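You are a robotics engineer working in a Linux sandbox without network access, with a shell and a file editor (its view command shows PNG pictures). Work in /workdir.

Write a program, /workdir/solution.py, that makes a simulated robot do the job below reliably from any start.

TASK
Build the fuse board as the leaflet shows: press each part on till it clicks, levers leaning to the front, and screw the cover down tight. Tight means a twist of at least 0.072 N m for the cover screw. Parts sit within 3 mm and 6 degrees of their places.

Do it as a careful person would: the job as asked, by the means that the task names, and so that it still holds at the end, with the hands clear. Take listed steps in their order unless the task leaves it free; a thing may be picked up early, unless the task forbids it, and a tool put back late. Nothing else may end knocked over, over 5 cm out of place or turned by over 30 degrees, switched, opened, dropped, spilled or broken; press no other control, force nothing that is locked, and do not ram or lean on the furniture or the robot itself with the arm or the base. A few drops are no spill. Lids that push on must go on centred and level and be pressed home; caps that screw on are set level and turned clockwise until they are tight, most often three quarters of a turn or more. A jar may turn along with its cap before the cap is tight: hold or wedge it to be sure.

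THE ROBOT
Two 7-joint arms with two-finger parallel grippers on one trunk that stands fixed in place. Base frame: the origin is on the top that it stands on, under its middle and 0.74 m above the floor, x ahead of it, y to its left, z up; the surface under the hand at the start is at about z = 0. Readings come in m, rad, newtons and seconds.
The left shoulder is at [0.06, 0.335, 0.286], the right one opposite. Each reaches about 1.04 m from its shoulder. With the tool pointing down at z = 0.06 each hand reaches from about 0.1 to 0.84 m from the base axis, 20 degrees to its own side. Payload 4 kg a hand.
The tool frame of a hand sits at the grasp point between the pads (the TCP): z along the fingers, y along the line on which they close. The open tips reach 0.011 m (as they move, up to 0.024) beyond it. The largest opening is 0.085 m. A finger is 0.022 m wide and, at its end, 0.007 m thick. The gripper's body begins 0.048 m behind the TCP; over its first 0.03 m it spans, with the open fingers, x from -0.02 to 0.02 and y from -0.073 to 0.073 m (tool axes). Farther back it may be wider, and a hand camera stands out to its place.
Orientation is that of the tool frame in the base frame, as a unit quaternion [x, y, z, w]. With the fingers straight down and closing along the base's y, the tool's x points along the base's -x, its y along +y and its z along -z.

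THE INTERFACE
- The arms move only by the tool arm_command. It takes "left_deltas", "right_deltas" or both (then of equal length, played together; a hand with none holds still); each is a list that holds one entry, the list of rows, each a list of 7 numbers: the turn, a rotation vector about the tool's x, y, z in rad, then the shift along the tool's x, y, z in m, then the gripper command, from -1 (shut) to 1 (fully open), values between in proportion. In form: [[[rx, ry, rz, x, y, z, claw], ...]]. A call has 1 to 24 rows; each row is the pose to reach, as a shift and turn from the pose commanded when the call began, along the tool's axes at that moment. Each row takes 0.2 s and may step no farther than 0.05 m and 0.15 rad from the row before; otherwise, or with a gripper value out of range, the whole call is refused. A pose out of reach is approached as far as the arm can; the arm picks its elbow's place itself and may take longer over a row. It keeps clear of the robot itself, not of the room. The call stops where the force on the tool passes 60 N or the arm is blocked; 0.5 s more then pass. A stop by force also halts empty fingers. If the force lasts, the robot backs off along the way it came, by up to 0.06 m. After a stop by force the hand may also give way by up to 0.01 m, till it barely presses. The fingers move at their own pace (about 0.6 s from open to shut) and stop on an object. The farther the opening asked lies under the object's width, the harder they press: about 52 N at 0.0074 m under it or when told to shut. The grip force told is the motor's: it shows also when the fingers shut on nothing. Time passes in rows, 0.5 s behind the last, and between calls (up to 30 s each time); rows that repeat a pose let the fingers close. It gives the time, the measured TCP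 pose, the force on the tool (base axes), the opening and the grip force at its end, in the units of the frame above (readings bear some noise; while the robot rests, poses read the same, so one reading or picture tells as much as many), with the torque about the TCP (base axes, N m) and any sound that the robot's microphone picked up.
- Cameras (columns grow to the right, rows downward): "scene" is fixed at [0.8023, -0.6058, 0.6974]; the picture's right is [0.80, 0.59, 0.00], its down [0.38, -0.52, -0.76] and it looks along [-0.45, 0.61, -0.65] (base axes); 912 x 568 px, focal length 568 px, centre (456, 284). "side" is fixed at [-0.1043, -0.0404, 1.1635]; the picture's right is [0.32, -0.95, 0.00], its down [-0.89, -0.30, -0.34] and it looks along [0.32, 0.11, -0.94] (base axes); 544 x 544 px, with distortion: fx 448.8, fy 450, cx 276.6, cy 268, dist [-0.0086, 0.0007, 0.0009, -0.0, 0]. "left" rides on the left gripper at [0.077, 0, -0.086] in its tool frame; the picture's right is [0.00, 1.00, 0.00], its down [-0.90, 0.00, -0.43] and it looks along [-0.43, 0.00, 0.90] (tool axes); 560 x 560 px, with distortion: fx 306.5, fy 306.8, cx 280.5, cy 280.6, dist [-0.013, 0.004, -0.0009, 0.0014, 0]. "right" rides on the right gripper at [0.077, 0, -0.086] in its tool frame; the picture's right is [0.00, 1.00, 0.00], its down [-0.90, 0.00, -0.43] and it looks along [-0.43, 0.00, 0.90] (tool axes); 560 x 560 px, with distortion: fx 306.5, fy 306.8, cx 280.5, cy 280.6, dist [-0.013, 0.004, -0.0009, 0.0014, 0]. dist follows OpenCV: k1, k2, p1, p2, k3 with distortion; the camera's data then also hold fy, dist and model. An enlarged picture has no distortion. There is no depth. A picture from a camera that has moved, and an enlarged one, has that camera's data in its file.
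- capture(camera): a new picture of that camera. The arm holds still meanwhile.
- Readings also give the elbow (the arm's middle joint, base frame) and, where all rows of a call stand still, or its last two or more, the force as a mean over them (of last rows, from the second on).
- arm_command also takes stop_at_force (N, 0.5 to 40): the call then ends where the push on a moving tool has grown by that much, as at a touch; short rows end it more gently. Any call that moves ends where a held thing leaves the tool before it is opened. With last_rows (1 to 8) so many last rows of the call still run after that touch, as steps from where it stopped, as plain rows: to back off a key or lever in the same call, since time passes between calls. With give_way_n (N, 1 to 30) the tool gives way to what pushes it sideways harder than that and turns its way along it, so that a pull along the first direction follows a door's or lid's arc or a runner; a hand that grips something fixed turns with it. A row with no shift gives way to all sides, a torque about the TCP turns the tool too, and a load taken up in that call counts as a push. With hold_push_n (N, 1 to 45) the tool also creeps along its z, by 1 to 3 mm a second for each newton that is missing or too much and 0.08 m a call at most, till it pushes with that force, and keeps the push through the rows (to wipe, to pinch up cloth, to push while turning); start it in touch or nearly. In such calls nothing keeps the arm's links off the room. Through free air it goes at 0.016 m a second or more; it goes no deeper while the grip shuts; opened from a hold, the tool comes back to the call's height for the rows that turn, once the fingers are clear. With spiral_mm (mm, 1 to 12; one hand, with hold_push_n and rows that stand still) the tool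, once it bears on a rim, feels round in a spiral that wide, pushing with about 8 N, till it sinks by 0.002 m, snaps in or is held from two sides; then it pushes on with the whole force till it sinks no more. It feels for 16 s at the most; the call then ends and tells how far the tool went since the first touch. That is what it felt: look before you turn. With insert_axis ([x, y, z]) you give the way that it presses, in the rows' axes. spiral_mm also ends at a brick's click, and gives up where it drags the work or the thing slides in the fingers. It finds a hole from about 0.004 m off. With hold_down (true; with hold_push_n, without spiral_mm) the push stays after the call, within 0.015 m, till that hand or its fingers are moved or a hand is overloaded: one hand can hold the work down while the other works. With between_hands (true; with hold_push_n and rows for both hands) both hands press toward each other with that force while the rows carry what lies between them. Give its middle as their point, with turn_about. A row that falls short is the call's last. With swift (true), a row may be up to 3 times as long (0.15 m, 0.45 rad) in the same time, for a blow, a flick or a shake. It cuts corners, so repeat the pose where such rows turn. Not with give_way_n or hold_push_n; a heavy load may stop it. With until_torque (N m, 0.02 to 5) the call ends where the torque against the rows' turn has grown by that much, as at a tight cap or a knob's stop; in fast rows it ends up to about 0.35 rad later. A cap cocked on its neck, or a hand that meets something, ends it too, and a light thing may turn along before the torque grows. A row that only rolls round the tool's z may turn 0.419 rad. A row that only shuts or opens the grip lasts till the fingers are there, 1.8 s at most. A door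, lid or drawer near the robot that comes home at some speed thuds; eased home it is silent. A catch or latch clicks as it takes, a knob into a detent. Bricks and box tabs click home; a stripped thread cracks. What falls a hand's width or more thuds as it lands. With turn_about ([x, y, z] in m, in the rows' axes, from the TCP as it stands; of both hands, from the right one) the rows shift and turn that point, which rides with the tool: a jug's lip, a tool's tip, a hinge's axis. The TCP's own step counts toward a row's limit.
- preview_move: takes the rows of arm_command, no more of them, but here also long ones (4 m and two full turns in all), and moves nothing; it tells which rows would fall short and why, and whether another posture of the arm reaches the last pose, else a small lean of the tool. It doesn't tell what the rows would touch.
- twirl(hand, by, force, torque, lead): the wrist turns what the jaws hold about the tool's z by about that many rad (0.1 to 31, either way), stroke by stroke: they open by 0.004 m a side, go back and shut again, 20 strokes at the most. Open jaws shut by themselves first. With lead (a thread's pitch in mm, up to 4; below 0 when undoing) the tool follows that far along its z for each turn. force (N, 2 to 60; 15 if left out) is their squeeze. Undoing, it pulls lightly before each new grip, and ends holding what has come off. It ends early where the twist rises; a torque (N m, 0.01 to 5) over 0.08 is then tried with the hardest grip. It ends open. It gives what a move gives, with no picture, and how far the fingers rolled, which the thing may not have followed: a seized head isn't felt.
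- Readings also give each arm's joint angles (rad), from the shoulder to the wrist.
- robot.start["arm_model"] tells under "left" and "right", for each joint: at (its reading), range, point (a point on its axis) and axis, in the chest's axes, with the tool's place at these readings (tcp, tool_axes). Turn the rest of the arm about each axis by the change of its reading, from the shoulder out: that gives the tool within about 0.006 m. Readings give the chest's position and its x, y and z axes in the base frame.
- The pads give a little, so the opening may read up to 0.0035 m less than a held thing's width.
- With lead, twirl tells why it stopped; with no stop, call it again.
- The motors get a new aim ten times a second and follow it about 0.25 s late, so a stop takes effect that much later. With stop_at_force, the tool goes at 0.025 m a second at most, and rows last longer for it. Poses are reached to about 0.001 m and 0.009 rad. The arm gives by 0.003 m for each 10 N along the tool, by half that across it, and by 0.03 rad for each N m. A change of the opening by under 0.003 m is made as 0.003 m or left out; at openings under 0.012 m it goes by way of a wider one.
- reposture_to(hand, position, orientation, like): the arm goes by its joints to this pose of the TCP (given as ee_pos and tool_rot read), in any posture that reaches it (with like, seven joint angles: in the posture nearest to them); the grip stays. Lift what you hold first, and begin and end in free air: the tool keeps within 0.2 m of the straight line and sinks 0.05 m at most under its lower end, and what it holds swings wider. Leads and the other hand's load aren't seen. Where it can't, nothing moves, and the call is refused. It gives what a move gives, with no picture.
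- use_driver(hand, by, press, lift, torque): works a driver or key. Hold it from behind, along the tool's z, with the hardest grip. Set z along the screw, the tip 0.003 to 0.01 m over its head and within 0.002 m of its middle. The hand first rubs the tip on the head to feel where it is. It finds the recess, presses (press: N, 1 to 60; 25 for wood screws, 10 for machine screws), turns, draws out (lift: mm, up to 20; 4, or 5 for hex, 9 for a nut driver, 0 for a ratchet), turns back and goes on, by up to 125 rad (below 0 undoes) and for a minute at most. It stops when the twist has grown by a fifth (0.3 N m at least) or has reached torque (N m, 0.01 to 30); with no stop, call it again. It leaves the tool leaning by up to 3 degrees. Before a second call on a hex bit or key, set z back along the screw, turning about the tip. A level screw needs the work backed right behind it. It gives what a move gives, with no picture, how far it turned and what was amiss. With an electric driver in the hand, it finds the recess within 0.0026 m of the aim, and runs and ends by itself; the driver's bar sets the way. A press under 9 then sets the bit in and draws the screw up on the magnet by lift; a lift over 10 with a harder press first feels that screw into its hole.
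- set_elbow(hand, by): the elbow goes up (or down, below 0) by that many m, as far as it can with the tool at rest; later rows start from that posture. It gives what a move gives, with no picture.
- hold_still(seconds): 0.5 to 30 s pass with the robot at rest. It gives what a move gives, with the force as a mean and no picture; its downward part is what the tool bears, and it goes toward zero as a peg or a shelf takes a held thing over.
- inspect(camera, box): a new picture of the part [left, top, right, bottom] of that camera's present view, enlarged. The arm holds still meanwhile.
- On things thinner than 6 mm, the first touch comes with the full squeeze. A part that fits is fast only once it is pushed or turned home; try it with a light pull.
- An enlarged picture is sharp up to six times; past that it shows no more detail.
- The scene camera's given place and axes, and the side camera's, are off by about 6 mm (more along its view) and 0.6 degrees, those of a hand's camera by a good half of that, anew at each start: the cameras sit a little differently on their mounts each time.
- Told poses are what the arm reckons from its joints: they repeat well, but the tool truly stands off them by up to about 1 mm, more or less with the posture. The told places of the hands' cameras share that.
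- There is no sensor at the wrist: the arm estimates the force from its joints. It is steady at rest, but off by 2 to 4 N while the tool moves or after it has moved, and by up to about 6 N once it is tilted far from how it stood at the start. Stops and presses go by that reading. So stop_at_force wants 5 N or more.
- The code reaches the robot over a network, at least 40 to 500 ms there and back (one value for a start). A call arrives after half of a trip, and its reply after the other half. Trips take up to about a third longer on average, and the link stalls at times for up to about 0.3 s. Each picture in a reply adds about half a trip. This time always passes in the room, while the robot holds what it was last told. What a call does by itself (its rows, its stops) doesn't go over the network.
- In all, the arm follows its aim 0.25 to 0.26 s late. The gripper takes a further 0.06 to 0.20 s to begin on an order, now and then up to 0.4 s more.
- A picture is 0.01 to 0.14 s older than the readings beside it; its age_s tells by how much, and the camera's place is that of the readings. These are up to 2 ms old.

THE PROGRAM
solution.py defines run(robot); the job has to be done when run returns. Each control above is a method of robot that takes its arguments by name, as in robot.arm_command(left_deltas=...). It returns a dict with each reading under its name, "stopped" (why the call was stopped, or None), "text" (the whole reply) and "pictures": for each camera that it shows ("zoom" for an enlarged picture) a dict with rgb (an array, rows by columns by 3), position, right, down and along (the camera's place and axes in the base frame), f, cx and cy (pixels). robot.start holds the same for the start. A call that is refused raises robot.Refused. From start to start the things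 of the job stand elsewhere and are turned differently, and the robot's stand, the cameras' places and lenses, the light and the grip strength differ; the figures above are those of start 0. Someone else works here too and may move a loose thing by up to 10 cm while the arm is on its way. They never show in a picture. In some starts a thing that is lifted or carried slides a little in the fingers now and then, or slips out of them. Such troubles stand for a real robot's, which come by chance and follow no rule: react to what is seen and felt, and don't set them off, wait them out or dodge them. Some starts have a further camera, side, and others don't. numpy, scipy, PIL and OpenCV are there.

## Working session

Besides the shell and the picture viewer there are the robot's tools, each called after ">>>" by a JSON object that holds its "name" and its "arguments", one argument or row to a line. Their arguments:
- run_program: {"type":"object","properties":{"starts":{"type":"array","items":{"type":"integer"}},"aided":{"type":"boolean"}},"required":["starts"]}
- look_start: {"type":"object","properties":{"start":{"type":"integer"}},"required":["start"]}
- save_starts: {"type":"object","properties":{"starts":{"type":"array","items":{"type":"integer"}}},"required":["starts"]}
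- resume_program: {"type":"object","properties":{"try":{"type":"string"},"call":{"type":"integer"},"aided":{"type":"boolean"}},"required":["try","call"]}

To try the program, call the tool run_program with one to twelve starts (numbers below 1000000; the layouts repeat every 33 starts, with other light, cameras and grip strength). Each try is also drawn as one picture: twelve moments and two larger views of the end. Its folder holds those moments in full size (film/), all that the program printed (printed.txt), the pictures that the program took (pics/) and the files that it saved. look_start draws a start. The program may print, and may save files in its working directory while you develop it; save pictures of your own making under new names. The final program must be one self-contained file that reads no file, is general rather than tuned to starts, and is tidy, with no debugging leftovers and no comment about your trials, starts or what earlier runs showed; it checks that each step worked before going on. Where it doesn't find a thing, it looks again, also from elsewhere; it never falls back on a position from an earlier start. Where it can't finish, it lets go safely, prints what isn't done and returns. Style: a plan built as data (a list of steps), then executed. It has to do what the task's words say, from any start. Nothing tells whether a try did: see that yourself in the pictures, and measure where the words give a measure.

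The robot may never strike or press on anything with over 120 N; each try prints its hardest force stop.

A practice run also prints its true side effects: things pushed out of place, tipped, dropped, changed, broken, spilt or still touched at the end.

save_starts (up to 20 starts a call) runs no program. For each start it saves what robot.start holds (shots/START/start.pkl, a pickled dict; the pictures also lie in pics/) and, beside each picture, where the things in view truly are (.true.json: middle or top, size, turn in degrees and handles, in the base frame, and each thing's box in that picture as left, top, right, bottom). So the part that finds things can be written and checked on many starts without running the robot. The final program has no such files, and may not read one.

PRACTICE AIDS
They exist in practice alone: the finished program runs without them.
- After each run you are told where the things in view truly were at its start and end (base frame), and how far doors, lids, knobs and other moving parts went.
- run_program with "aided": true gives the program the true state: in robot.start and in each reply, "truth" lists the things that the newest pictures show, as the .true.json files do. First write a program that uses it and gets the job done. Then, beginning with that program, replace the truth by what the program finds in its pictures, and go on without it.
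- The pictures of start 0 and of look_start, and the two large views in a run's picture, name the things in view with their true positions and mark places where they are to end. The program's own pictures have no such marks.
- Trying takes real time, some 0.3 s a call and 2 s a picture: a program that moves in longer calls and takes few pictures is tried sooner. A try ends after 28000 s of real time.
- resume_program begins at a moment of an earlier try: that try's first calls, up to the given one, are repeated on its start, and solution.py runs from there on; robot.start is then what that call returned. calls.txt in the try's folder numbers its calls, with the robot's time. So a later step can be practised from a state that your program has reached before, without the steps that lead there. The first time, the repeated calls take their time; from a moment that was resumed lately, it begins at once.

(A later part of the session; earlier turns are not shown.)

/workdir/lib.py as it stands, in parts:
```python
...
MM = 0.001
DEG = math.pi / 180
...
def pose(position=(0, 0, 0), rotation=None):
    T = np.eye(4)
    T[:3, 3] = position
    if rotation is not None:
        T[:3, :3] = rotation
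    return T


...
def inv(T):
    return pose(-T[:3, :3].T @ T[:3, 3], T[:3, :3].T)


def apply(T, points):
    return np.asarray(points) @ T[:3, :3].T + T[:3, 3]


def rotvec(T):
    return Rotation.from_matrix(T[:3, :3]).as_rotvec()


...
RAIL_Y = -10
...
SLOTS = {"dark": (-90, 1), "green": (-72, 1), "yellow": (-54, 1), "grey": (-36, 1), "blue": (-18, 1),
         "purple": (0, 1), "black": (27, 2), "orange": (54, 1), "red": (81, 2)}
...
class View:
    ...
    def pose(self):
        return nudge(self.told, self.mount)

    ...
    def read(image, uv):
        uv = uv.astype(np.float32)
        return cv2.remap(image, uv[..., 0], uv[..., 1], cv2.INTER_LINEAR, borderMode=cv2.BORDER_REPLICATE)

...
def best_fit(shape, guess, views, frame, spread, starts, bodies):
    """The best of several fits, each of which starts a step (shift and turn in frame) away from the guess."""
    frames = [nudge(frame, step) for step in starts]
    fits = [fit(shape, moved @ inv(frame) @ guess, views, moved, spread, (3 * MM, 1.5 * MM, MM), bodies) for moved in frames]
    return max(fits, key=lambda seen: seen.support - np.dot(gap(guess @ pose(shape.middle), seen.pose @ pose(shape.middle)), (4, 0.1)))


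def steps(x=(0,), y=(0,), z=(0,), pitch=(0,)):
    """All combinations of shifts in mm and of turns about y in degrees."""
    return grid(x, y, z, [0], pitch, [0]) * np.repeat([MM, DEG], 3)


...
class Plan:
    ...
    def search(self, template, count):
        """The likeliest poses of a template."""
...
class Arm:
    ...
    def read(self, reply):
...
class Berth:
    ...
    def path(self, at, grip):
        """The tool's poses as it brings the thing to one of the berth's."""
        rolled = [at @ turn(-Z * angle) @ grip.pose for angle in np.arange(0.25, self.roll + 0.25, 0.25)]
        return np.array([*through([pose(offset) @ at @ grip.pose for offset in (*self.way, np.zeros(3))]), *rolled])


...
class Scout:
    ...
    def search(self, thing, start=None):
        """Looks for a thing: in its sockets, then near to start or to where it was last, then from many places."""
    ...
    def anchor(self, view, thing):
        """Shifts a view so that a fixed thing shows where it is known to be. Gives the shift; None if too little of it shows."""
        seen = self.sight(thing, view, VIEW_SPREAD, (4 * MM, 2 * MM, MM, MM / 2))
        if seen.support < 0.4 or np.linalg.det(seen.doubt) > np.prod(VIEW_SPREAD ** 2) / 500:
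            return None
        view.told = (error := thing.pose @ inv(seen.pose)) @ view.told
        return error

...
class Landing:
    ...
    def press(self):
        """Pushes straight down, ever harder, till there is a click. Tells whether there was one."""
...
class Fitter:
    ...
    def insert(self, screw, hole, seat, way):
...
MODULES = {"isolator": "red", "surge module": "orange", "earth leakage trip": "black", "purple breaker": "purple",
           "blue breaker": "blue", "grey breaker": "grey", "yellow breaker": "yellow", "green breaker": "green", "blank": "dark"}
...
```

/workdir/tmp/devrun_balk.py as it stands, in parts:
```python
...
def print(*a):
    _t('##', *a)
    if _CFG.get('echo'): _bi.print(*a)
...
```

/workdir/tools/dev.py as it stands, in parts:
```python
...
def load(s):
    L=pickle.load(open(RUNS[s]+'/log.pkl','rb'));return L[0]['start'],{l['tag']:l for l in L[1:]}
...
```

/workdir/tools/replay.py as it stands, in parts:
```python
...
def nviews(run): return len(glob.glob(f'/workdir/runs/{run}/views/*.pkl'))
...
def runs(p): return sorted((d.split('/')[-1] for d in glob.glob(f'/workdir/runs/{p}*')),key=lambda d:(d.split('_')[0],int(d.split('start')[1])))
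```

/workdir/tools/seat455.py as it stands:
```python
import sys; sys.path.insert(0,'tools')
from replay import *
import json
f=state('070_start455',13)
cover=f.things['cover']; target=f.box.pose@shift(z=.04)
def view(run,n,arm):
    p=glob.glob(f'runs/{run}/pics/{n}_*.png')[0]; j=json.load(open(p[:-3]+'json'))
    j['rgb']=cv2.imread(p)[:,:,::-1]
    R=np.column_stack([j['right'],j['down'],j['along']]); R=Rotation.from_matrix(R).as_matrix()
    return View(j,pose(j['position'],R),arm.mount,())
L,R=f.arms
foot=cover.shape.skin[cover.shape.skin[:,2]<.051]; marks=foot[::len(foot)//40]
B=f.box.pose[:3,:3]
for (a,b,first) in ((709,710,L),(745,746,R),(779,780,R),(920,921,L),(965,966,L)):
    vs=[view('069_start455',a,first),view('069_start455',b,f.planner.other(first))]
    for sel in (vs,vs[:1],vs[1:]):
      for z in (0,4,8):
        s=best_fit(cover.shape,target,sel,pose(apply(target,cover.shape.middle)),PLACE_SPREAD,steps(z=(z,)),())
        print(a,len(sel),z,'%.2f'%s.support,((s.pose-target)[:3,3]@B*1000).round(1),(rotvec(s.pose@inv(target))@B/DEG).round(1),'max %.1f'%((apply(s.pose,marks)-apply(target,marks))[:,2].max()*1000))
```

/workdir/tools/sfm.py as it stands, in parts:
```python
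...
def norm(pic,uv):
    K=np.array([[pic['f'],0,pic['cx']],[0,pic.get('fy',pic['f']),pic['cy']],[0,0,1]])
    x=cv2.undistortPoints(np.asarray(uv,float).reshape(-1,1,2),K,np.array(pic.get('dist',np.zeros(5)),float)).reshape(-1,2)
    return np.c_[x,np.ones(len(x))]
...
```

View /workdir/tmp/m.png

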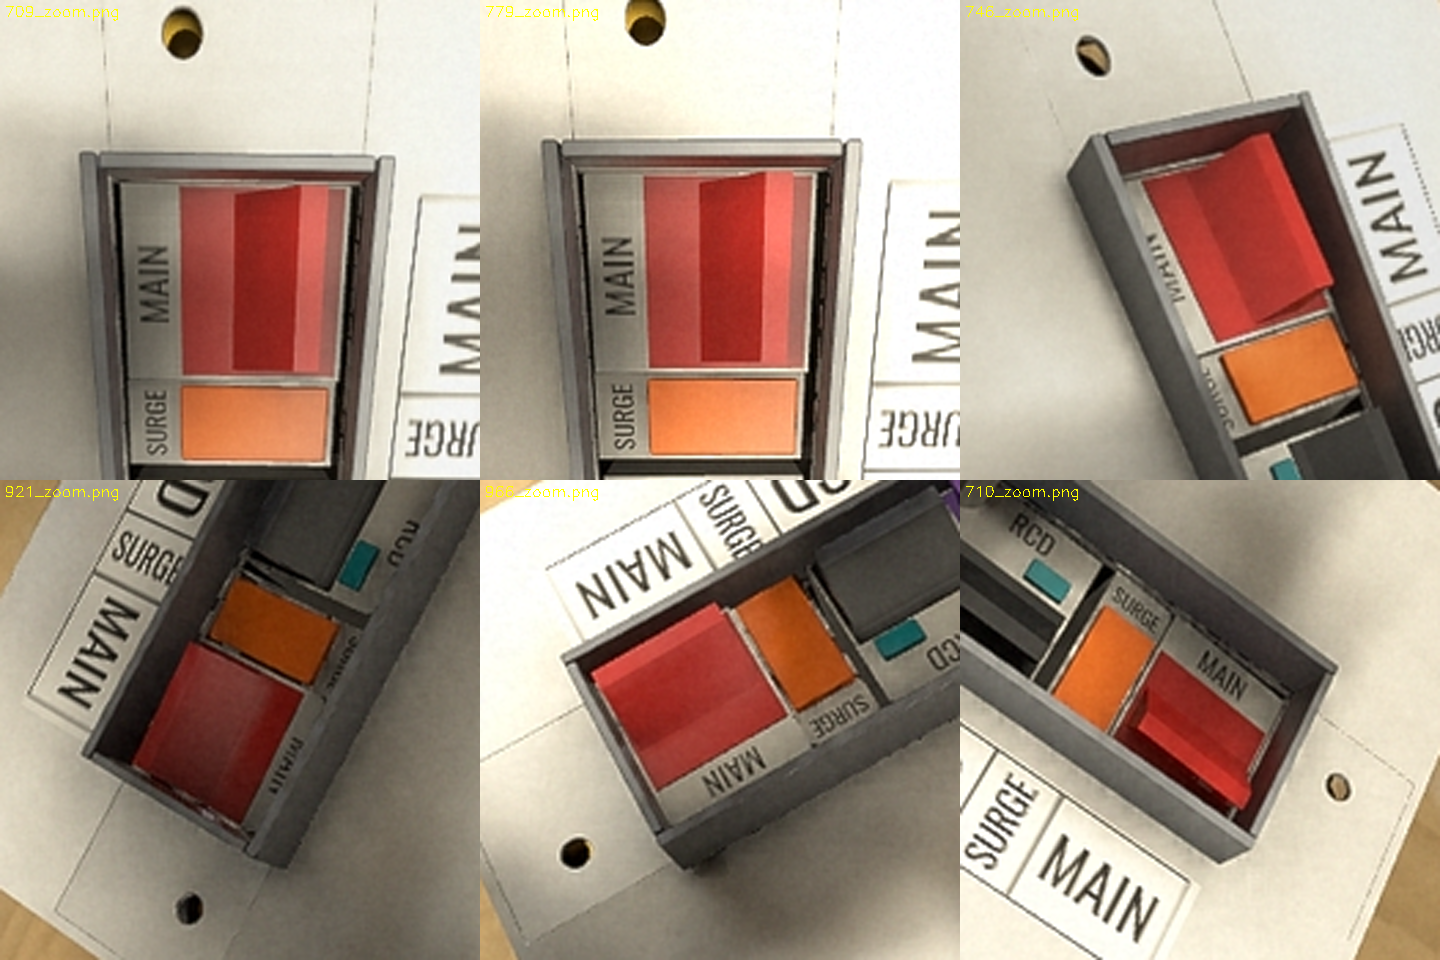

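```bash
cd /workdir; ls runs/069_start455/pics | grep png | sort -n | sed -n 30,135p | tr '\n' ' '; cat > tools/seat455b.py <<'E'
exec(open('tools/seat455.py').read().split('for (a,b,first)')[0])
mods={n:f.box.pose@pose(np.array([SLOTS[c][0],RAIL_Y,9])*MM) for n,c in MODULES.items()}
for ns in ((652,653),(660,661)):
    vs=[view('069_start455',ns[0],R),view('069_start455',ns[1],L)]
    for v in vs: f.scout.anchor(v,f.box)
    for n,T in mods.items():
        t=f.things[n]; bodies=[(f.things[m].shape,U) for m,U in mods.items() if m!=n]+[(f.box.shape,f.box.pose)]
        s=best_fit(t.shape,T,vs,T,np.array([1*MM,1*MM,1*MM,.02,.04,.01]),steps(pitch=(-2,0,2,4)),bodies)
        top=np.array([0,0,.072])
        print(ns,n,'%.2f'%s.support,((apply(s.pose,top)-apply(T,top))@B*1000).round(1),(rotvec(s.pose@inv(T))@B/DEG).round(1))
E
python tools/seat455b.py
```

```text
131_left.png 142_left.png 147_left.png 148_zoom.png 151_left.png 152_zoom.png 159_left.png 160_zoom.png 164_left.png 165_zoom.png 187_right.png 192_right.png 194_right.png 201_right.png 203_right.png 209_right.png 213_right.png 219_right.png 224_right.png 229_right.png 231_right.png 235_right.png 236_zoom.png 245_right.png 246_zoom.png 249_right.png 250_zoom.png 257_right.png 258_zoom.png 272_right.png 278_right.png 280_right.png 283_right.png 284_zoom.png 294_right.png 295_zoom.png 301_right.png 302_zoom.png 308_right.png 309_zoom.png 327_right.png 332_right.png 335_right.png 342_right.png 344_right.png 349_right.png 352_right.png 356_right.png 357_zoom.png 362_right.png 363_zoom.png 365_right.png 366_zoom.png 387_left.png 392_left.png 394_left.png 398_left.png 399_zoom.png 408_left.png 409_zoom.png 423_right.png 429_right.png 431_right.png 434_right.png 435_zoom.png 443_right.png 444_zoom.png 446_right.png 447_zoom.png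 466_left.png 471_left.png 474_left.png 477_left.png 478_zoom.png 484_left.png 485_zoom.png 489_left.png 490_zoom.png 503_left.png 509_left.png 512_left.png 515_left.png 516_zoom.png 523_left.png 524_zoom.png 535_right.png 541_right.png 543_right.png 546_right.png 547_zoom.png 555_right.png 556_zoom.png 559_right.png 560_zoom.png 580_right.png 585_right.png 587_right.png 590_right.png 591_zoom.png 596_right.png 597_zoom.png 599_right.png 600_zoom.png 620_left.png 625_left.png 628_left.png (652, 653) isolator 0.58 [ 3.3 -0.3 -0.1] [-0.2  2.9 -0.1]
(652, 653) surge module 0.69 [ 3.9 -0.5 -1.7] [-0.6  2.1  0.1]
(652, 653) earth leakage trip 0.56 [-0.2 -0.6 -0.8] [ 0.8  0.2 -0. ]
(652, 653) purple breaker 0.58 [ 0.  -0.1 -0.2] [ 0.2 -0.2  0.1]
(652, 653) blue breaker 0.63 [-0.6 -0.5 -0.8] [ 0.5 -0.3 -0.9]
(652, 653) grey breaker 0.63 [ 0.1  0.4 -0.5] [ 0.3  0.5 -0.3]
(652, 653) yellow breaker 0.54 [-0.2 -0.1 -0.5] [-0.1 -0.4 -0.1]
(652, 653) green breaker 0.64 [ 0.4  0.1 -0.1] [-0.2  0.2 -0.1]
(652, 653) blank 0.76 [-0.5 -0.9 -0.4] [ 0.1 -0.9  0.3]
(660, 661) isolator 0.52 [2.2 0.3 0.8] [0.6 0.7 0.4]
(660, 661) surge module 0.69 [ 3.4  0.2 -0.5] [-0.3  2.5  0.1]
(660, 661) earth leakage trip 0.55 [-0.4 -0.5 -0.6] [ 0.1 -0.2 -0. ]
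(660, 661) purple breaker 0.58 [-0.1  0.2  0.1] [ 0.3 -0.4  0.1]
(660, 661) blue breaker 0.70 [-0.1  0.4  0.4] [ 0.5 -0.   0. ]
(660, 661) grey breaker 0.67 [-0.1  0.5 -0.5] [ 0.3 -0.5  0.3]
(660, 661) yellow breaker 0.55 [ 0.4  0.2 -0.1] [ 0.4 -0.3  0.6]
(660, 661) green breaker 0.59 [0.7 0.7 0.9] [0.1 0.1 0.4]
(660, 661) blank 0.69 [-0.5 -0.5 -0.1] [ 0.3 -0.4 -0.3]
```

```bash
cd /workdir; cat > tools/seat455c.py <<'E'
exec(open('tools/seat455.py').read().split('for (a,b,first)')[0])
mods={n:f.box.pose@pose(np.array([SLOTS[c][0],RAIL_Y,9])*MM) for n,c in MODULES.items()}
for ns,names in (((235,236),1),((245,246),1),((249,250),1),((257,258),1),((283,284),1),((294,295),1),((301,302),1),((308,309),1),((356,357),2),((362,363),2),((365,366),2),((434,435),3),((443,444),3)):
    vs=[view('069_start455',ns[0],R),view('069_start455',ns[1],L)]
    for v in vs: f.scout.anchor(v,f.box)
    for n,T in list(mods.items())[:names]:
        t=f.things[n]; bodies=[(f.things[m].shape,U) for m,U in list(mods.items())[:names] if m!=n]+[(f.box.shape,f.box.pose)]
        s=best_fit(t.shape,T,vs,T,np.array([1*MM,1*MM,2*MM,.02,.04,.01]),steps(z=(0,5,11),pitch=(-2,0,2,4)),bodies)
        top=np.array([0,0,.072])
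        print(ns,n,'%.2f'%s.support,((s.pose-T)[:3,3]@B*1000).round(1),((apply(s.pose,top)-apply(T,top))@B*1000).round(1),(rotvec(s.pose@inv(T))@B/DEG).round(1))
ims=[]
for n in (249,250,257,258,283,284,294,295,308,309,365,366):
    p=glob.glob(f'runs/069_start455/pics/{n}_*.png')[0]
    im=cv2.imread(p); im=cv2.resize(im,(480,480)); cv2.putText(im,p.split('/')[-1],(4,16),0,0.5,(0,255,255),1); ims.append(im)
cv2.imwrite('tmp/m.png',np.vstack([np.hstack(ims[i:i+4]) for i in range(0,12,4)]))
E
python tools/seat455c.py; sed -n 215,345p runs/069_start455/calls.txt | awk '{printf "%s %s %s; ", $1,$2,substr($4,1,3)}'
```

```text
(235, 236) isolator 0.26 [-1.3  1.   2.2] [2.9 0.5 2.1] [ 0.3  3.3 -0.5]
(245, 246) isolator 0.78 [ 0.2 -0.9 10.8] [ 0.2 -0.8 10.8] [-0.1  0.  -0.3]
(249, 250) isolator 0.80 [-0.6  0.2 11.2] [-0.5  0.2 11.2] [-0.1  0.1  0.2]
(257, 258) isolator 0.79 [-0.6  0.4 10.7] [-0.4  0.5 10.7] [-0.   0.1  0.2]
(283, 284) isolator 0.55 [-1.3  0.3  0.3] [-0.9  0.4  0.3] [-0.   0.3 -0.1]
(294, 295) isolator 0.41 [-0.6 -0.1 -0.1] [-0.2 -0.  -0.1] [-0.1  0.3 -0.2]
(301, 302) isolator 0.44 [-1.5 -0.2 -0. ] [-0. -0. -0.] [-0.1  1.1 -0.2]
(308, 309) isolator 0.45 [-0.8 -0.1 -0.1] [-0.3  0.  -0.1] [-0.1  0.4 -0. ]
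(356, 357) isolator 0.42 [-0.8  0.5  1.4] [2.6 0.8 1.3] [-0.3  2.7 -0.2]
(356, 357) surge module 0.38 [0.2 0.5 0.4] [2.8 0.7 0.3] [-0.1  2.1  0.1]
(362, 363) isolator 0.62 [-0.2 -0.1  0.8] [2.8 0.2 0.8] [-0.2  2.4 -0. ]
(362, 363) surge module 0.38 [-0.2  0.7  0.7] [2.4 0.6 0.6] [0.1 2.1 0.3]
(365, 366) isolator 0.67 [-0.1  0.1  0.7] [2.8 0.2 0.7] [-0.1  2.3  0.1]
(365, 366) surge module 0.37 [-0.6  0.8  1. ] [2.  0.9 1. ] [-0.1  2.1 -0.1]
(434, 435) isolator 0.62 [-0.1  0.6  1.4] [2.4 1.  1.4] [-0.4  2.   0.2]
(434, 435) surge module 0.58 [-0.6  1.3  0.8] [1.7 1.2 0.8] [ 0.1  1.8 -0.1]
(434, 435) earth leakage trip 0.33 [0.7 0.4 0. ] [-0.8  0.   0. ] [ 0.3 -1.2  0.4]
(443, 444) isolator 0.56 [ 0.4 -0.4  0.4] [ 3.4 -0.2  0.4] [-0.2  2.4  0.1]
(443, 444) surge module 0.63 [ 0.6  0.  -0.1] [ 3.5  0.1 -0.2] [-0.   2.4  0.1]
(443, 444) earth leakage trip 0.44 [-0.   0.5 -0.2] [ 0.2 -0.2 -0.2] [0.6 0.2 0.3]
215 419.1 arm; 216 419.9 arm; 217 420.0 cap; 218 420.2 ins; 219 421.7 arm; 220 422.5 arm; 221 423.3 arm; 222 424.1 arm; 223 424.8 arm; 224 424.9 cap; 225 425.1 ins; 226 428.4 arm; 227 429.1 arm; 228 429.9 arm; 229 430.7 arm; 230 431.5 arm; 231 432.3 arm; 232 433.1 arm; 233 433.9 arm; 234 435.9 arm; 235 437.3 arm; 236 440.5 arm; 237 443.6 arm; 238 446.0 arm; 239 446.1 cap; 240 447.5 arm; 241 451.3 arm; 242 452.6 arm; 243 454.2 arm; 244 454.3 cap; 245 458.1 arm; 246 458.1 cap; 247 461.5 arm; 248 463.7 arm; 249 463.8 cap; 250 464.0 ins; 251 465.5 arm; 252 466.3 arm; 253 467.1 arm; 254 467.8 arm; 255 468.6 arm; 256 472.4 arm; 257 473.4 arm; 258 474.7 arm; 259 474.8 cap; 260 475.0 ins; 261 476.5 arm; 262 477.3 arm; 263 478.0 arm; 264 478.8 arm; 265 479.6 arm; 266 479.7 cap; 267 479.8 ins; 268 481.3 arm; 269 482.1 arm; 270 482.9 arm; 271 483.6 arm; 272 484.4 arm; 273 484.5 cap;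 274 484.7 ins; 275 486.2 arm; 276 487.6 arm; 277 488.4 arm; 278 489.2 arm; 279 489.9 arm; 280 490.7 arm; 281 491.5 arm; 282 492.3 arm; 283 493.1 arm; 284 493.8 arm; 285 495.4 arm; 286 496.8 arm; 287 500.2 arm; 288 502.6 arm; 289 505.6 arm; 290 507.6 arm; 291 507.6 cap; 292 509.2 arm; 293 512.8 arm; 294 514.6 arm; 295 516.2 arm; 296 516.3 cap; 297 519.7 arm; 298 522.6 arm; 299 522.7 cap; 300 523.9 arm; 301 527.3 arm; 302 529.4 arm; 303 530.8 arm; 304 532.2 arm; 305 532.3 cap; 306 535.3 arm; 307 535.4 cap; 308 536.8 arm; 309 540.4 arm; 310 541.8 arm; 311 543.4 arm; 312 543.4 cap; 313 547.2 arm; 314 548.8 arm; 315 548.8 cap; 316 552.5 arm; 317 555.3 arm; 318 555.4 cap; 319 555.6 ins; 320 557.2 arm; 321 560.9 arm; 322 562.0 arm; 323 563.4 arm; 324 563.5 cap; 325 563.6 ins; 326 565.2 arm; 327 565.3 cap; 328 565.5 ins; 329 568.8 arm; 330 569.6 arm; 331 570.3 arm; 332 571.1 arm; 333 571.9 arm; 334 572.6 arm; 335 573.4 arm; 336 574.2 arm; 337 575.0 arm; 338 575.8 arm; 339 576.5 arm; 340 578.1 arm; 341 579.5 arm; 342 583.2 arm; 343 586.5 arm; 344 589.5 arm; 345 592.2 arm; 
```

```bash
cd /workdir; cat src/f_arm.py
```

```text
# ---------------------------------------------------------------- one arm of the robot

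ROW_SHIFT, ROW_TURN = 0.042, 0.13
CALL_SHIFT, CALL_TURN = 0.45, 1.5   # beyond these, the rows of one call get too inexact
PARKED = np.array([12 * DEG, 0.25, 0, 1.0, 0, 1.3, 0])
PADDING, WIDE_PADDING = 12, 35      # mm round an arm's links, out of which the robot keeps its other arm: mostly, and at the most
GIVE = 0.3 * MM                     # how far the arm gives for each newton
FELL_SHORT = "it fell short"


class Snag(Exception):
    """Something went otherwise than planned; the step can be taken up again from how things now stand."""


class Balk(Snag):
    """The robot doesn't take an arm where it is sent."""


class Stuck(Exception):
    """The job can't be finished."""


class Arm:
    def __init__(self, robot, side):
        self.robot, self.side = robot, side
        start = robot.start
        self.chain = Chain(start["arm_model"][side], pose(start["chest position"], np.array(start["chest axes"]).T))
        self.shapes = {padding: link_shapes(self.chain, padding) for padding in (0, PADDING, WIDE_PADDING)}
        self.outward = np.sign(self.chain.shoulder[1])
        self.parked = PARKED * self.chain.signs * np.where(np.arange(7) == 0, self.outward, 1)
        self.mount = np.zeros(6)
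        self.load = self.grip = None
        self.errand, self.shunned = None, []    # where it was last sent; and (pose, cost) where that went wrong
        self.claw, self.heard = FULL_OPENING, ""
        self.read(start)
        self.lens = start["pictures"][side]
        axes = np.column_stack([self.lens[name] for name in ("right", "down", "along")])
        self.camera = inv(self.pose) @ pose(self.lens["position"], Rotation.from_matrix(axes).as_matrix())

    def read(self, reply):
        self.pose = pose(reply[self.side + "_ee_pos"], Rotation.from_quat(reply[self.side + "_tool_rot"]).as_matrix())
        self.q = np.array(reply[self.side + "_joint angles"])
        self.force, self.torque = np.array(reply[self.side + "_ft_force"]), np.array(reply[self.side + "_wrist_torque"])
        self.opening, self.squeeze = reply[self.side + "_opening"] / MM, reply[self.side + "_gripper_force"]
        self.heard += str(reply.get("heard") or "")
        if self.load:
            self.load.pose = self.pose @ inv(self.grip.pose)
        return reply

    def call(self, control, **arguments):
        try:
            return self.read(getattr(self.robot, control)(**arguments))
        except self.robot.Refused as refusal:
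            raise Snag(f"{control} was refused: {refusal}") from refusal

    def hold(self, thing, grip):
        self.load, self.grip = thing, grip
        if thing:
            thing.pose = self.pose @ inv(grip.pose)

    @property
    def pads(self):
        """The tool's frame, moved to where the pads hold."""
        return self.pose @ shift(z=(fingertip(self.grip.width) - 8) * MM)

    def grips(self, grip):
        """Whether the fingers press on something that is as wide as a grip."""
        return self.squeeze > 8 and -4.5 < self.opening - grip.width < 3

    def links(self, q, padding=0):
        """The arm's links as bodies, for one posture or for many."""
        frames = self.chain.links(q)
        return list(zip(self.shapes[padding], (np.eye(4), *(frames[..., joint, :, :] for joint in (1, 3, 5)))))

    def bodies(self, padding=0):
        return [(gripper_shape(round(np.clip(self.opening, 0, FULL_OPENING))), self.pose), *self.links(self.q, padding)]

    def step(self, steps, **options):
        """One call, with a row for each step from the present aim. Tells why it was stopped on the way, if it was."""
        rows = np.array([[*rotvec(step), *step[:3, 3], 2 * self.claw / FULL_OPENING - 1] for step in steps])
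        return self.call("arm_command", **{self.side + "_deltas": [rows.tolist()]}, **options)["stopped"]

    def play(self, poses, **options):
        """The same through any number of poses."""
        stopped, poses = None, list(poses)
        while poses and not stopped:
            poses[:1] = line(self.pose, poses[0], ROW_SHIFT + 3 * MM, ROW_TURN + 0.008)
            near = list(itertools.takewhile(lambda T: np.all(np.less(gap(self.pose, T), (CALL_SHIFT, CALL_TURN))), poses[:24]))
            stopped = self.step(inv(self.pose) @ np.array(near), **options)
            if not stopped and np.any(np.greater(gap(self.pose, near[-1]), (0.02, 0.1))):
                stopped = FELL_SHORT
            poses = poses[len(near):]
        return stopped

    def run(self, poses):
        """A move through free air, which has to arrive."""
        for rows in (poses, poses[-1:]):
            if stopped := self.play(rows):
                raise (Balk if stopped is FELL_SHORT else Snag)(f"the {self.side} arm was stopped: {stopped}")
            if np.all(np.less(gap(self.pose, poses[-1]), (4 * MM, 0.04))):
                return
        raise Balk(f"the {self.side} arm fell short")

    def trim(self, goal):
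        """Works off what the joints' friction leaves of a move, unless something is in the way."""
        resting = self.force
        for _ in range(4):
            if np.abs(self.pose - goal)[:2, 3].max() > 0.35 * MM and np.linalg.norm(self.force - resting) < 5:
                self.play([goal])

    def go(self, goal, step=0.025):
        self.run(line(self.pose, goal, step))

    def feel(self, goal, force, step=4 * MM):
        """Moves toward goal slowly. Tells whether the tool met something on the way."""
        return bool(self.play(line(self.pose, goal, step), stop_at_force=force))

    def bear(self, push, resting, place=None):
        """Shifts the aim so that the force on the tool, over what it read at rest, comes nearer to a push straight down on a place."""
        stray = 0 if place is None else (self.pose[:3, 3] - place) * (1, 1, 0)
        self.play([pose((self.force - resting - push * Z) * GIVE - 0.7 * stray) @ self.pose])

    def ease(self, resting):
        """Lets a downward push go, without leaving the place."""
        for _ in range(6):
            if self.force[2] - resting[2] > 4:
                self.bear(0, resting)

    def seek(self, force, width):
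        """Presses straight down, and feels round in a spiral where it doesn't sink."""
        self.play([self.pose] * 2, hold_push_n=force, spiral_mm=width, insert_axis=(-self.pose[2, :3]).tolist())

    def roll(self, angle, **options):
        """Turns the load clockwise about its own z, as seen from above."""
        angles = np.linspace(0, angle, math.ceil(abs(angle) / 0.14) + 1)[1:]
        return self.step([inv(self.grip.pose) @ turn(-Z * each) @ self.grip.pose for each in angles], **options)

    def rise(self, height):
        """Goes straight up, also from where it presses on something."""
        self.play(line(self.pose, raised(self.pose, height), 0.015))

    def set_claw(self, opening):
        self.claw = min(opening, FULL_OPENING)
        self.play([self.pose] * 2)

    def reposture(self, goal, posture):
        self.call("reposture_to", hand=self.side, position=goal[:3, 3].tolist(), like=posture.tolist(),
                  orientation=Rotation.from_matrix(goal[:3, :3]).as_quat().tolist())

    def picture(self, point=None, span=0.0):
        """A new picture of the hand's camera: whole, or enlarged to a span on each side of a point."""
        if point is None:
            return self.robot.capture(camera=self.side)["pictures"][self.side]
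        whole = View(self.lens, self.pose @ self.camera, self.mount)
        half = np.clip(span / whole.grain(point), whole.size / 12, whole.size / 2)
        middle = np.clip(whole.project(point), half, whole.size - half)
        return self.robot.inspect(camera=self.side, box=[round(v) for v in (*middle - half, *middle + half)])["pictures"]["zoom"]
```

```bash
cd /workdir; python - <<'E'
import sys; sys.path.insert(0,'tools')
from replay import *
run='068_start437'
D=pickle.load(open(f'/workdir/runs/{run}/views/{nviews(run)-1:03d}.pkl','rb'))
for k in ('main isolator','surge module','busbar'): print(D['truth'][k])
E
sed -n '/STEP 4/,/STEP 5/p' runs/068_start437/trace.txt | tail -32 | cut -c1-220
```

```text
{'name': 'main isolator', 'centre': [0.305, 0.004, 0.05], 'size': [0.036, 0.082, 0.082], 'yaw': -90.0, 'tilt': 0, 'foot_top_z': [0.008, 0.091]}
{'name': 'surge module', 'centre': [0.306, 0.031, 0.046], 'size': [0.018, 0.082, 0.075], 'yaw': -90.0, 'tilt': 0, 'foot_top_z': [0.009, 0.083]}
{'name': 'busbar', 'centre': [0.263, 0.112, 0.061], 'size': [0.108, 0.029, 0.019], 'yaw': -90.0, 'tilt': 0, 'foot_top_z': [0.052, 0.071]}
[222 435s]   gauge 0.79 [-4.7  0.  92.4] [ 0.3  0.3 -0. ] anch [ 0.2 -0.  -0.4] [0.2 0.8 0.3] true [-4.8 -0.7 91.9]
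[223 437s]   r mv 1  [305.9  42.7 175.4] F [ 0.8 -1.5 -2.1] op 44.7 g 71.1
[224 438s]   r mv 1  [305.5  42.7 175.5] F [ 0.7  0.1 -1.3] op 44.7 g 71.1
[225 442s]   r mv 16 {'stop_at_force': 9} [305.1  43.  113.3] F [ 0.2 -0.8 -0.5] op 44.7 g 71.5
[226 443s]   r mv 2 {'stop_at_force': 9} [305.7  37.6 108.7] F [ 0.1 -0.1 -1.8] op 44.7 g 71.8
[227 444s]   r mv 4 {'stop_at_force': 9} [305.2  38.   94.4] F [ 0.6 -0.8 -2.1] op 44.7 g 71.0
[228 444s]   look right 52
[228 444s]   in hand 0.3s surge module support 0.71 [-0.1  0.5 -0.1] [-0.4 -0.6 -0.2]
[229 444s]   look left 53
[229 444s]   gauge 0.73 [-0.6 -1.  10.7] [-0.1  0.2  0.1] anch [ 0.2 -0.6 -0.5] [0.1 0.8 0.2] true [-0.8 -0.7 10.8]
[230 446s]   r mv 1  [306.6  37.6  95.4] F [ 0.1 -0.7 -1.8] op 44.7 g 71.2
[231 447s]   r mv 1  [305.5  37.5  94.2] F [-0.8 -0.2 -1.3] op 44.7 g 71.5
[232 448s]   r mv 1  [306.5  38.3  94.7] F [-0.2  1.3 -2. ] op 44.7 g 71.4
[233 448s]   r mv 1  [305.9  37.9  94.6] F [ 0.8  1.2 -2.2] op 44.7 g 71.5
[234 448s]   look right 54
[234 448s]   in hand 0.2s surge module support 0.70 [-0.2  0.6  0. ] [-0.6 -0.6 -0.3]
[235 448s]   look left 55
[235 448s]   gauge 0.70 [-0.1  0.  10.9] [0.2 0.1 0. ] anch [ 0.3 -0.7 -0.5] [0.1 0.8 0.2] true [ 0.2 -0.7 10.8]
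[236 452s]   r mv 11 {'stop_at_force': 7} [305.7  37.7  89.3] F [ 1.3  0.5 -4.5] op 44.7 g 71.4 stopped in row 7 (right hand): the force on the tool changed by as much as was asked; the commanded pose now lies on the row
[236 452s]   touched 5.6
[237 452s]   r mv 1  [305.7  37.5  89.4] F [ 0.   1.5 -4.2] op 44.7 g 71.1
[238 453s]   r mv 1  [305.8  37.7  89.4] F [-1.2  0.6 -4.3] op 44.7 g 71.6
[239 454s]   r mv 1  [305.9  37.8  89.4] F [-1.8  0.1 -3.9] op 44.7 g 71.1
[240 455s]   r mv 1  [306.1  37.7  89.2] F [-2.5 -0.5  5.4] op 44.7 g 71.2
[241 455s]   r mv 1  [306.1  37.8  88.9] F [-2.3 -2.  13.2] op 44.7 g 71.2
[242 456s]   r mv 1  [306.2  37.9  86.4] F [-0.4 -2.2 17. ] op 44.7 g 71.3
[243 457s]   r mv 1  [306.5  37.5  83.5] F [ 0.7 -2.6 19.5] op 44.7 g 71.7 heard: snap
[244 458s]   r mv 1  [306.5  37.3  83.5] F [1.4 2.5 7.2] op 44.7 g 71.2
[245 458s]   r mv 1  [306.4  37.1  83.6] F [ 2.7  3.4 -0.8] op 44.7 g 70.9
[246 460s]   r mv 2  [306.4  37.1  83.6] F [ 0.7 -0.6 -0.6] op 51.9 g 0.1
[247 461s]   r mv 4  [305.   34.9 141.7] F [-0.1 -1.7 -1.4] op 51.9 g 0.2
[247 461s] ## STEP 5 press on the earth leakage trip
```

```bash
cd /workdir; python - <<'E'
import sys; sys.path.insert(0,'tools')
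from replay import *
names=['green terminal bar','blue terminal bar','main isolator','surge module','earth leakage trip','purple breaker','blue breaker','grey breaker','yellow breaker','green breaker','blank module','busbar','fuse board cover']
for p in ('052','059','060','063','068'):
  for run in runs(p):
    n=nviews(run)
    if not n: continue
    T=pickle.load(open(f'/workdir/runs/{run}/views/{n-1:03d}.pkl','rb'))['truth']
    print(run,[T[k]['tilt'] if k in T else None for k in names])
E
```

```text
052_start201 [0, 0, 1, 1, 0, 0, 0, 0, 0, 0, 0, 0, 0]
052_start204 [0, 0, 0, 0, 0, 1, 0, 0, 0, 0, 0, 0, 0]
052_start205 [0, 0, 0, 0, 0, 0, 0, 1, 0, 0, 0, 0, 0]
052_start206 [0, 0, 0, 1, 1, 0, 0, 0, 0, 0, 1, 0, 0]
052_start209 [0, 0, 0, 0, 0, 0, 0, 0, 0, 0, 0, 0, 0]
052_start310 [0, 0, 0, 0, 0, 0, 0, 0, 0, 0, 0, 0, 0]
052_start311 [0, 0, 0, 0, 0, 0, 0, 0, 0, 0, 0, 0, 0]
052_start312 [0, 0, 1, 1, 0, 0, 0, 0, 0, 0, 0, 0, 0]
052_start313 [0, 0, 0, 0, 0, 0, 0, 1, 0, 0, 0, 0, 0]
052_start314 [0, 0, 1, 1, 0, 0, 0, 0, 0, 0, 0, 0, 0]
060_start421 [0, 0, 1, 0, 0, 0, 0, 1, 0, 0, 0, 0, 0]
060_start422 [0, 0, 1, 1, 0, 0, 0, 0, 0, 0, 0, 0, 0]
060_start423 [0, 0, 0, 0, 0, 0, 0, 0, 0, 0, 0, 0, 0]
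060_start424 [0, 0, 1, 1, 1, 1, 0, 0, 0, 0, 0, 0, 0]
060_start425 [0, 0, 0, 0, 1, 0, 0, 1, 0, 0, 0, 0, 0]
060_start426 [0, 0, 0, 0, 0, 0, 0, 0, 0, 0, 1, 0, 0]
060_start427 [0, 0, 2, 2, 1, 0, 0, 0, 0, 0, 0, 0, 0]
060_start428 [0, 0, 0, 0, 0, 0, 0, 0, 0, 0, 0, 0, 0]
060_start429 [0, 0, 0, 0, 0, 0, 0, 0, 0, 0, 0, 0, 0]
060_start430 [0, 0, 1, 1, 0, 0, 0, 0, 0, 0, 0, 0, 0]
063_start8 [0, 0, 0, 0, 0, 0, 0, 0, 0, 0, 0, 0, 0]
063_start10 [0, 0, 0, 0, 0, 0, 1, 0, 1, 0, 0, 0, 0]
063_start16 [0, 0, 0, 0, 0, 0, 1, 0, 0, 0, 1, 0, 0]
063_start431 [0, 3, 90, 0, 90, 0, 0, 0, 0, 0, 0, 0, 0]
063_start432 [0, 0, 2, 2, 0, 0, 0, 0, 0, 0, 0, 0, 0]
063_start433 [0, 0, 0, 0, 0, 0, 0, 0, 0, 0, 0, 0, 0]
063_start434 [0, 0, 1, 0, 0, 0, 0, 0, 0, 0, 0, 0, 0]
063_start435 [0, 0, 1, 1, 0, 0, 1, 0, 0, 0, 0, 0, 0]
063_start436 [0, 0, 0, 0, 0, 0, 0, 0, 0, 0, 0, 0, 0]
063_start438 [0, 0, 1, 1, 0, 0, 0, 0, 0, 0, 0, 0, 0]
068_start437 [0, 0, 0, 0, 0, 0, 0, 1, 0, 0, 0, 0, 0]
068_start439 [0, 0, 1, 1, 0, 0, 0, 0, 0, 0, 0, 0, 0]
068_start440 [0, 0, 0, 0, 0, 0, 0, 0, 0, 0, 0, 0, 0]
068_start441 [0, 0, 0, 0, 0, 0, 0, 1, 0, 0, 0, 0, 0]
068_start442 [0, 0, 2, 2, 1, 1, 0, 0, 0, 0, 0, 0, 0]
068_start443 [0, 0, 0, 0, 0, 0, 0, 0, 0, 0, 0, 0, 0]
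068_start444 [0, 0, 0, 0, 0, 0, 0, 0, 0, 0, 0, 0, 0]
068_start445 [0, 0, 0, 0, 1, 1, 0, 0, 0, 0, 0, 0, 0]
068_start446 [0, 0, 0, 0, 0, 0, 0, 0, 0, 0, 1, 0, 0]
068_start447 [0, 0, 0, 0, 0, 0, 0, 0, 0, 0, 0, 0, 0]
```

```bash
cd /workdir; for r in 068_start442 063_start432 060_start427; do echo == $r; for s in 3 4; do sed -n "/STEP $s/,/STEP $((s+1))/p" runs/$r/trace.txt | grep -v "look\|in hand" | tac | sed '/gauge/q' | tac | sed 's/stopped in.*//; s/{.stop_at_force.: //; s/ op .* g [0-9.]*//' | cut -c1-150; done; done
```

```text
== 068_start442
[203 417s]   gauge 0.86 [-0.4 -0.2 11.9] [-0.1  0.3 -0. ] anch [-0.2 -0.1 -0.3] [ 0.5 -0.4  0.3] true [-0.2 -0.1 12. ]
[204 420s]   r mv 12 7} [255.3 153.4  89.9] F [ 0.9  1.8 -0.7] 
[204 420s]   touched 6.5
[205 421s]   r mv 1  [255.5 153.8  89. ] F [-0.4 -0.6  6.7]
[206 422s]   r mv 1  [255.4 154.   88.4] F [-1.1 -0.3 11.2]
[207 422s]   r mv 1  [255.3 153.8  88. ] F [-0.9 -0.6 18.1]
[208 423s]   r mv 1  [254.9 153.8  83.6] F [-1.1 -0.1 17.5] heard: snap
[209 424s]   r mv 1  [255.  153.6  83.6] F [-0.6  2.6  5.8]
[210 425s]   r mv 1  [255.  153.6  83.6] F [0.  3.1 1.8]
[211 426s]   r mv 1  [255.  153.6  83.6] F [-0.4  2.6  0.7]
[212 427s]   r mv 2  [254.1 152.   82.3] F [0.  0.3 0.8]
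[213 428s]   r mv 4  [253.6 152.1 143.1] F [ 1.1  1.2 -1.1]
[213 428s] ## STEP 4 press on the surge module
[245 472s]   gauge 0.78 [-1.   0.3 11.5] [-0.   0.5 -0. ] anch [-0.3  0.  -0.3] [ 0.4 -0.4  0.1] true [-1.2  0.9 10.8]
[246 474s]   r mv 1  [255.3 187.6  94.4] F [ 1.8 11.1 -1.9]
[247 474s]   r mv 1  [255.3 187.3  94.5] F [ 2.9 12.3 -2.4]
[248 475s]   r mv 1  [255.4 186.6  94.6] F [ 2.3 11.2 -0.8]
[249 477s]   r mv 12 7} [254.2 186.1  90.1] F [ 0.4  1.8 -0.1] 
[249 477s]   touched 7.2
[250 478s]   r mv 1  [254.3 186.4  90.1] F [ 0.  -0.6  1.7]
[251 479s]   r mv 1  [254.3 185.9  90.1] F [-2.7 -2.5  1.3]
[252 479s]   r mv 1  [254.2 185.8  90.1] F [-0.3  1.9  4.9]
[253 480s]   r mv 1  [254.3 185.5  88.8] F [-0.4  4.1  9.5]
[254 481s]   r mv 1  [254.2 185.1  87.4] F [-2.1  0.2 18.6]
[255 482s]   r mv 1  [254.5 184.6  83.3] F [-0.5  2.6 19.4] heard: snap
[256 483s]   r mv 1  [254.5 184.2  83.4] F [ 3.1 11.7  5.9]
[257 483s]   r mv 1  [254.3 184.1  83.2] F [ 1.9 11.4  2.1]
[258 485s]   r mv 2  [254.3 184.1  83.2] F [0.2 0.4 0.8]
[259 487s]   r mv 4  [253.4 177.8 138.9] F [ 0.1 -0.5 -1.8]
[259 487s] ## STEP 5 press on the earth leakage trip
== 063_start432
[209 444s]   gauge 0.76 [ 0.  -0.2 12. ] [-0.4  0.  -0.2] anch [0.2 0.5 0.3] [ 0.1 -0.8  0.4] true [ 0.2  0.7 12. ]
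[210 448s]   r mv 12 7} [306.4 105.7  88.4] F [-0.6  1.4 -1.1] 
[210 448s]   touched 6.3
[211 449s]   r mv 1  [306.2 105.4  88.6] F [0.7 2.  0.4]
[212 450s]   r mv 1  [305.7 104.8  88.8] F [ 2.1  2.7 -0.3]
[213 451s]   r mv 1  [306.1 105.3  88. ] F [-1.  -0.5  7.6]
[214 452s]   r mv 1  [306.  105.5  87.5] F [-0.8 -1.5 14.2]
[215 453s]   r mv 1  [306.1 105.4  87.3] F [-2.3 -2.1 20. ]
[216 454s]   r mv 1  [305.8 105.6  85.7] F [-1.1 -1.9 26.8]
[217 455s]   r mv 1  [305.9 105.9  82.2] F [-1.2 -0.5 27.2] heard: snap
[218 456s]   r mv 1  [305.8 105.9  82.1] F [ 3.1  5.1 12.3]
[219 456s]   r mv 1  [305.8 105.9  82.1] F [0.3 4.3 3.9]
[220 457s]   r mv 1  [305.9 105.9  82.1] F [0.7 1.5 6.1]
[221 458s]   r mv 1  [306.  106.   82.2] F [-0.5  1.3  4.1]
[222 459s]   r mv 1  [306.3 106.   82.2] F [ 0.1  3.4 -1.4]
[223 461s]   r mv 2  [307.1 105.4  82.2] F [-1.5  1.1  0.7]
[224 462s]   r mv 4  [306.6 105.7 142.7] F [-0.4 -1.5  0.4]
[224 462s] ## STEP 4 press on the surge module
[257 512s]   gauge 0.79 [-1.  -0.3 11.7] [-0.1  0.7  0.2] anch [0.  0.5 0. ] [-0.2  0.3 -0.1] true [-0.8 -0.4 10.8]
[258 514s]   r mv 1  [305.2 137.6  93.9] F [ 0.4 12.1  3.7]
[259 516s]   r mv 12 7} [305.5 137.4  89.9] F [0.9 1.4 2.5] 
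[259 516s]   touched 7.7
[260 517s]   r mv 1  [305.5 137.   89.9] F [0.5 3.  8.7]
[261 518s]   r mv 1  [305.  137.   89.8] F [ 0.8  5.  15.5]
[262 519s]   r mv 1  [305.  136.2  86.1] F [-0.6  6.1 17. ]
[263 520s]   r mv 1  [305.4 136.1  82.7] F [-0.8  4.7 22.2] heard: snap
[264 521s]   r mv 1  [305.4 135.9  82.7] F [ 0.8 11.2 11.9]
[265 522s]   r mv 1  [305.4 135.2  82.7] F [ 2.6 12.5  8.5]
[266 523s]   r mv 1  [305.5 135.1  82.7] F [ 1.6 12.3  4.4]
[267 524s]   r mv 2  [305.5 135.1  82.6] F [1.1 0.8 1.6]
[268 526s]   r mv 4  [306.3 128.8 137.8] F [-0.4  2.   0.6]
[268 526s] ## STEP 5 press on the earth leakage trip
== 060_start427
[209 469s]   gauge 0.84 [ 0.2  0.  10.8] [-0.  -0.  -0.2] anch [-0.   0.   0.2] [-0.1  0.3 -0.1] true [ 0.3  0.6 11. ]
[210 473s]   r mv 11 7} [256.  154.3  88.4] F [ 0.7  0.8 -1.4] 
[210 473s]   touched 5.4
[211 474s]   r mv 1  [255.9 153.9  88.5] F [ 0.4  1.7 -2.9]
[212 475s]   r mv 1  [255.9 154.3  88.4] F [ 0.9 -1.4  9.4]
[213 476s]   r mv 1  [255.7 154.3  87.1] F [ 1.3 -2.  14.6]
[214 477s]   r mv 1  [255.5 154.8  84.1] F [ 3.6 -3.2 17.6] heard: snap
[215 478s]   r mv 1  [255.5 154.7  83.6] F [2.6 1.  9.1]
[216 479s]   r mv 1  [255.6 154.6  83.7] F [2.  0.8 5.6]
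[217 480s]   r mv 1  [255.7 154.6  83.7] F [1.  2.3 1.2]
[218 482s]   r mv 2  [255.7 154.5  83.8] F [ 3.7 -0.9  1.1]
[219 484s]   r mv 4  [258.2 153.2 142.3] F [ 2.9 -0.1 -1.2]
[219 484s] ## STEP 4 press on the surge module
[256 536s]   gauge 0.83 [-0.7 -0.3 11.1] [-0.1  0.7  0.2] anch [ 0.1  0.2 -0.1] [-0.2 -0.2  0.2] true [-0.7 -0.5 10.8]
[257 539s]   r mv 1  [255.7 186.7  94.6] F [ 0.3 10.8 -0.3]
[258 541s]   r mv 11 7} [257.7 186.2  89.5] F [ 0.4  4.  -1. ] 
[258 541s]   touched 6.1
[259 542s]   r mv 1  [257.1 186.2  89.8] F [ 2.9 -0.4 -1.8]
[260 543s]   r mv 1  [257.  185.8  89.9] F [ 3.1 -0.4  6.1]
[261 544s]   r mv 1  [256.4 185.2  88.7] F [ 2.7  2.2 11.6]
[262 545s]   r mv 1  [256.3 185.2  87.4] F [ 2.4  1.6 16.7]
[263 546s]   r mv 1  [256.3 185.1  87. ] F [ 1.3  1.7 26.5]
[264 547s]   r mv 1  [256.3 184.8  82.9] F [ 0.5  3.1 25.4] heard: snap
[265 548s]   r mv 1  [256.3 184.4  83. ] F [ 1.2 11.1 11.4]
[266 549s]   r mv 1  [256.1 184.1  83.2] F [ 3.7 12.5  5.2]
[267 550s]   r mv 1  [256.1 184.   83.2] F [ 1.2 10.8  3.5]
[268 552s]   r mv 2  [256.  184.   83.1] F [1.9 1.3 0.3]
[269 554s]   r mv 4  [258.4 177.6 138.3] F [ 2.3  2.1 -0.3]
[269 554s] ## STEP 5 press on the earth leakage trip
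```

```bash
cd /workdir; cat > tools/restf.py <<'E'
import sys,re,glob,numpy as np
rows=[]
for p in sys.argv[1:]:
  for d in sorted(glob.glob(f'/workdir/runs/{p}*/trace.txt')):
    txt=open(d).read()
    for m in re.finditer(r'## STEP (\d+) press[^\n]*\n(.*?)(?=## STEP|\Z)',txt,re.S):
        L=m.group(2).split('\n'); k=int(m.group(1))
        h=[i for i,l in enumerate(L) if ' helper ' in l]
        if not h or any('##' in l and 'STEP' not in l for l in L[h[-1]:-1]): continue
        L2=L[h[-1]:]
        F=lambda l:np.array(re.search(r'F \[(.*?)\]',l).group(1).split(),float)
        mv=[(i,l) for i,l in enumerate(L2) if re.search(r' [lr] mv ',l)]
        if not mv: continue
        side=mv[-1][1].split(' mv ')[0][-1]
        try:
            arr=[l for l in L[:h[-1]] if f' {side} mv ' in l][-1]
            j=next(i for i,(n,l) in enumerate(mv) if "stop_at_force': 9" in l)
            t=next(i for i,(n,l) in enumerate(mv) if "stop_at_force': 7" in l)
            rel=next(l for n,l in mv[t:] if ' mv 2 ' in l and 'stop' not in l)
            e=[l for n,l in mv].index(rel)
        except Exception as ex: continue
        w=max(i for i in range(j,t) if "stop_at_force': 9" in mv[i][1])
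        rows.append((d.split('/')[-2],k,F(arr),F(mv[j-1][1]),F(mv[j][1]),F(mv[w][1]),F(mv[t-1][1]),F(mv[e-1][1]),F(rel)))
A=np.array([r[2:] for r in rows]); print(len(A))
for i,n in enumerate(('arrival','top trimmed','first feel','last feel','align end','before release')):
    D=A[:,i]-A[:,-1]; lat=np.linalg.norm(D[:,:2],axis=1)
    print(n,'lat pct50/90/99',np.percentile(lat,[50,90,99]).round(1),'z mean/sd',D[:,2].mean().round(1),D[:,2].std().round(1))
D=A[:,4]-A[:,-1]; lat=np.linalg.norm(D[:,:2],axis=1); K=np.array([r[1] for r in rows])
print('align-end lateral >6 by step',{k:(int((lat[K==k]>6).sum()),int((K==k).sum())) for k in sorted(set(K))})
D=A[:,5]-A[:,-1]; lat=np.linalg.norm(D[:,:2],axis=1)
print('before-release lateral >6 by step',{k:(int((lat[K==k]>6).sum()),int((K==k).sum())) for k in sorted(set(K))})
E
python tools/restf.py 052 060 063 068
```

```text
469
arrival lat pct50/90/99 [1.3 2.4 3.5] z mean/sd -1.1 1.2
top trimmed lat pct50/90/99 [1.2 2.4 3.6] z mean/sd -1.3 1.3
first feel lat pct50/90/99 [1.2 2.2 3.6] z mean/sd -0.6 1.3
last feel lat pct50/90/99 [1.2 2.5 4.5] z mean/sd -0.6 1.3
align end lat pct50/90/99 [ 1.2  3.  10. ] z mean/sd -0.9 1.3
before release lat pct50/90/99 [ 2.8  4.9 10.7] z mean/sd 1.3 2.0
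align-end lateral >6 by step {np.int64(1): (0, 40), np.int64(2): (0, 39), np.int64(3): (0, 39), np.int64(4): (10, 39), np.int64(5): (0, 39), np.int64(6): (9, 39), np.int64(7): (0, 39), np.int64(8): (0, 39), np.int64(9): (0, 39), np.int64(10): (0, 39), np.int64(11): (0, 39), np.int64(12): (0, 39)}
before-release lateral >6 by step {np.int64(1): (0, 40), np.int64(2): (0, 39), np.int64(3): (2, 39), np.int64(4): (10, 39), np.int64(5): (1, 39), np.int64(6): (5, 39), np.int64(7): (0, 39), np.int64(8): (1, 39), np.int64(9): (1, 39), np.int64(10): (1, 39), np.int64(11): (1, 39), np.int64(12): (0, 39)}
```

```bash
cd /workdir; ls runs/069_start453/pics | grep png | sort -n | sed -n 18,75p | tr '\n' ' '; python - <<'E'
import cv2,glob,numpy as np
fs=sorted(glob.glob('runs/069_start453/pics/*.png'),key=lambda f:int(f.split('/')[-1].split('_')[0]))
ims=[]
for f in fs[26:56]:
    im=cv2.resize(cv2.imread(f),(300,300)); cv2.putText(im,f.split('/')[-1],(4,16),0,0.5,(0,255,255),1); ims.append(im)
cv2.imwrite('tmp/m.png',np.vstack([np.hstack(ims[i:i+6]) for i in range(0,30,6)]))
E
```

```text
060_left.png 064_left.png 070_left.png 079_left.png 080_right.png 094_right.png 099_right.png 100_zoom.png 105_right.png 106_zoom.png 125_right.png 130_right.png 133_right.png 139_right.png 141_right.png 151_right.png 157_left.png 162_right.png 164_right.png 170_left.png 177_left.png 184_right.png 191_right.png 198_left.png 206_right.png 211_right.png 216_right.png 217_right.png 220_right.png 237_left.png 243_left.png 245_left.png 251_left.png 258_right.png 263_right.png 267_right.png 273_right.png 279_left.png 285_left.png 289_left.png 292_left.png 293_zoom.png 300_left.png 301_zoom.png 307_left.png 308_zoom.png 314_left.png 315_zoom.png 331_right.png 336_right.png 338_right.png 343_right.png 344_zoom.png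 350_right.png 351_zoom.png 357_right.png 358_zoom.png 361_right.png 
```

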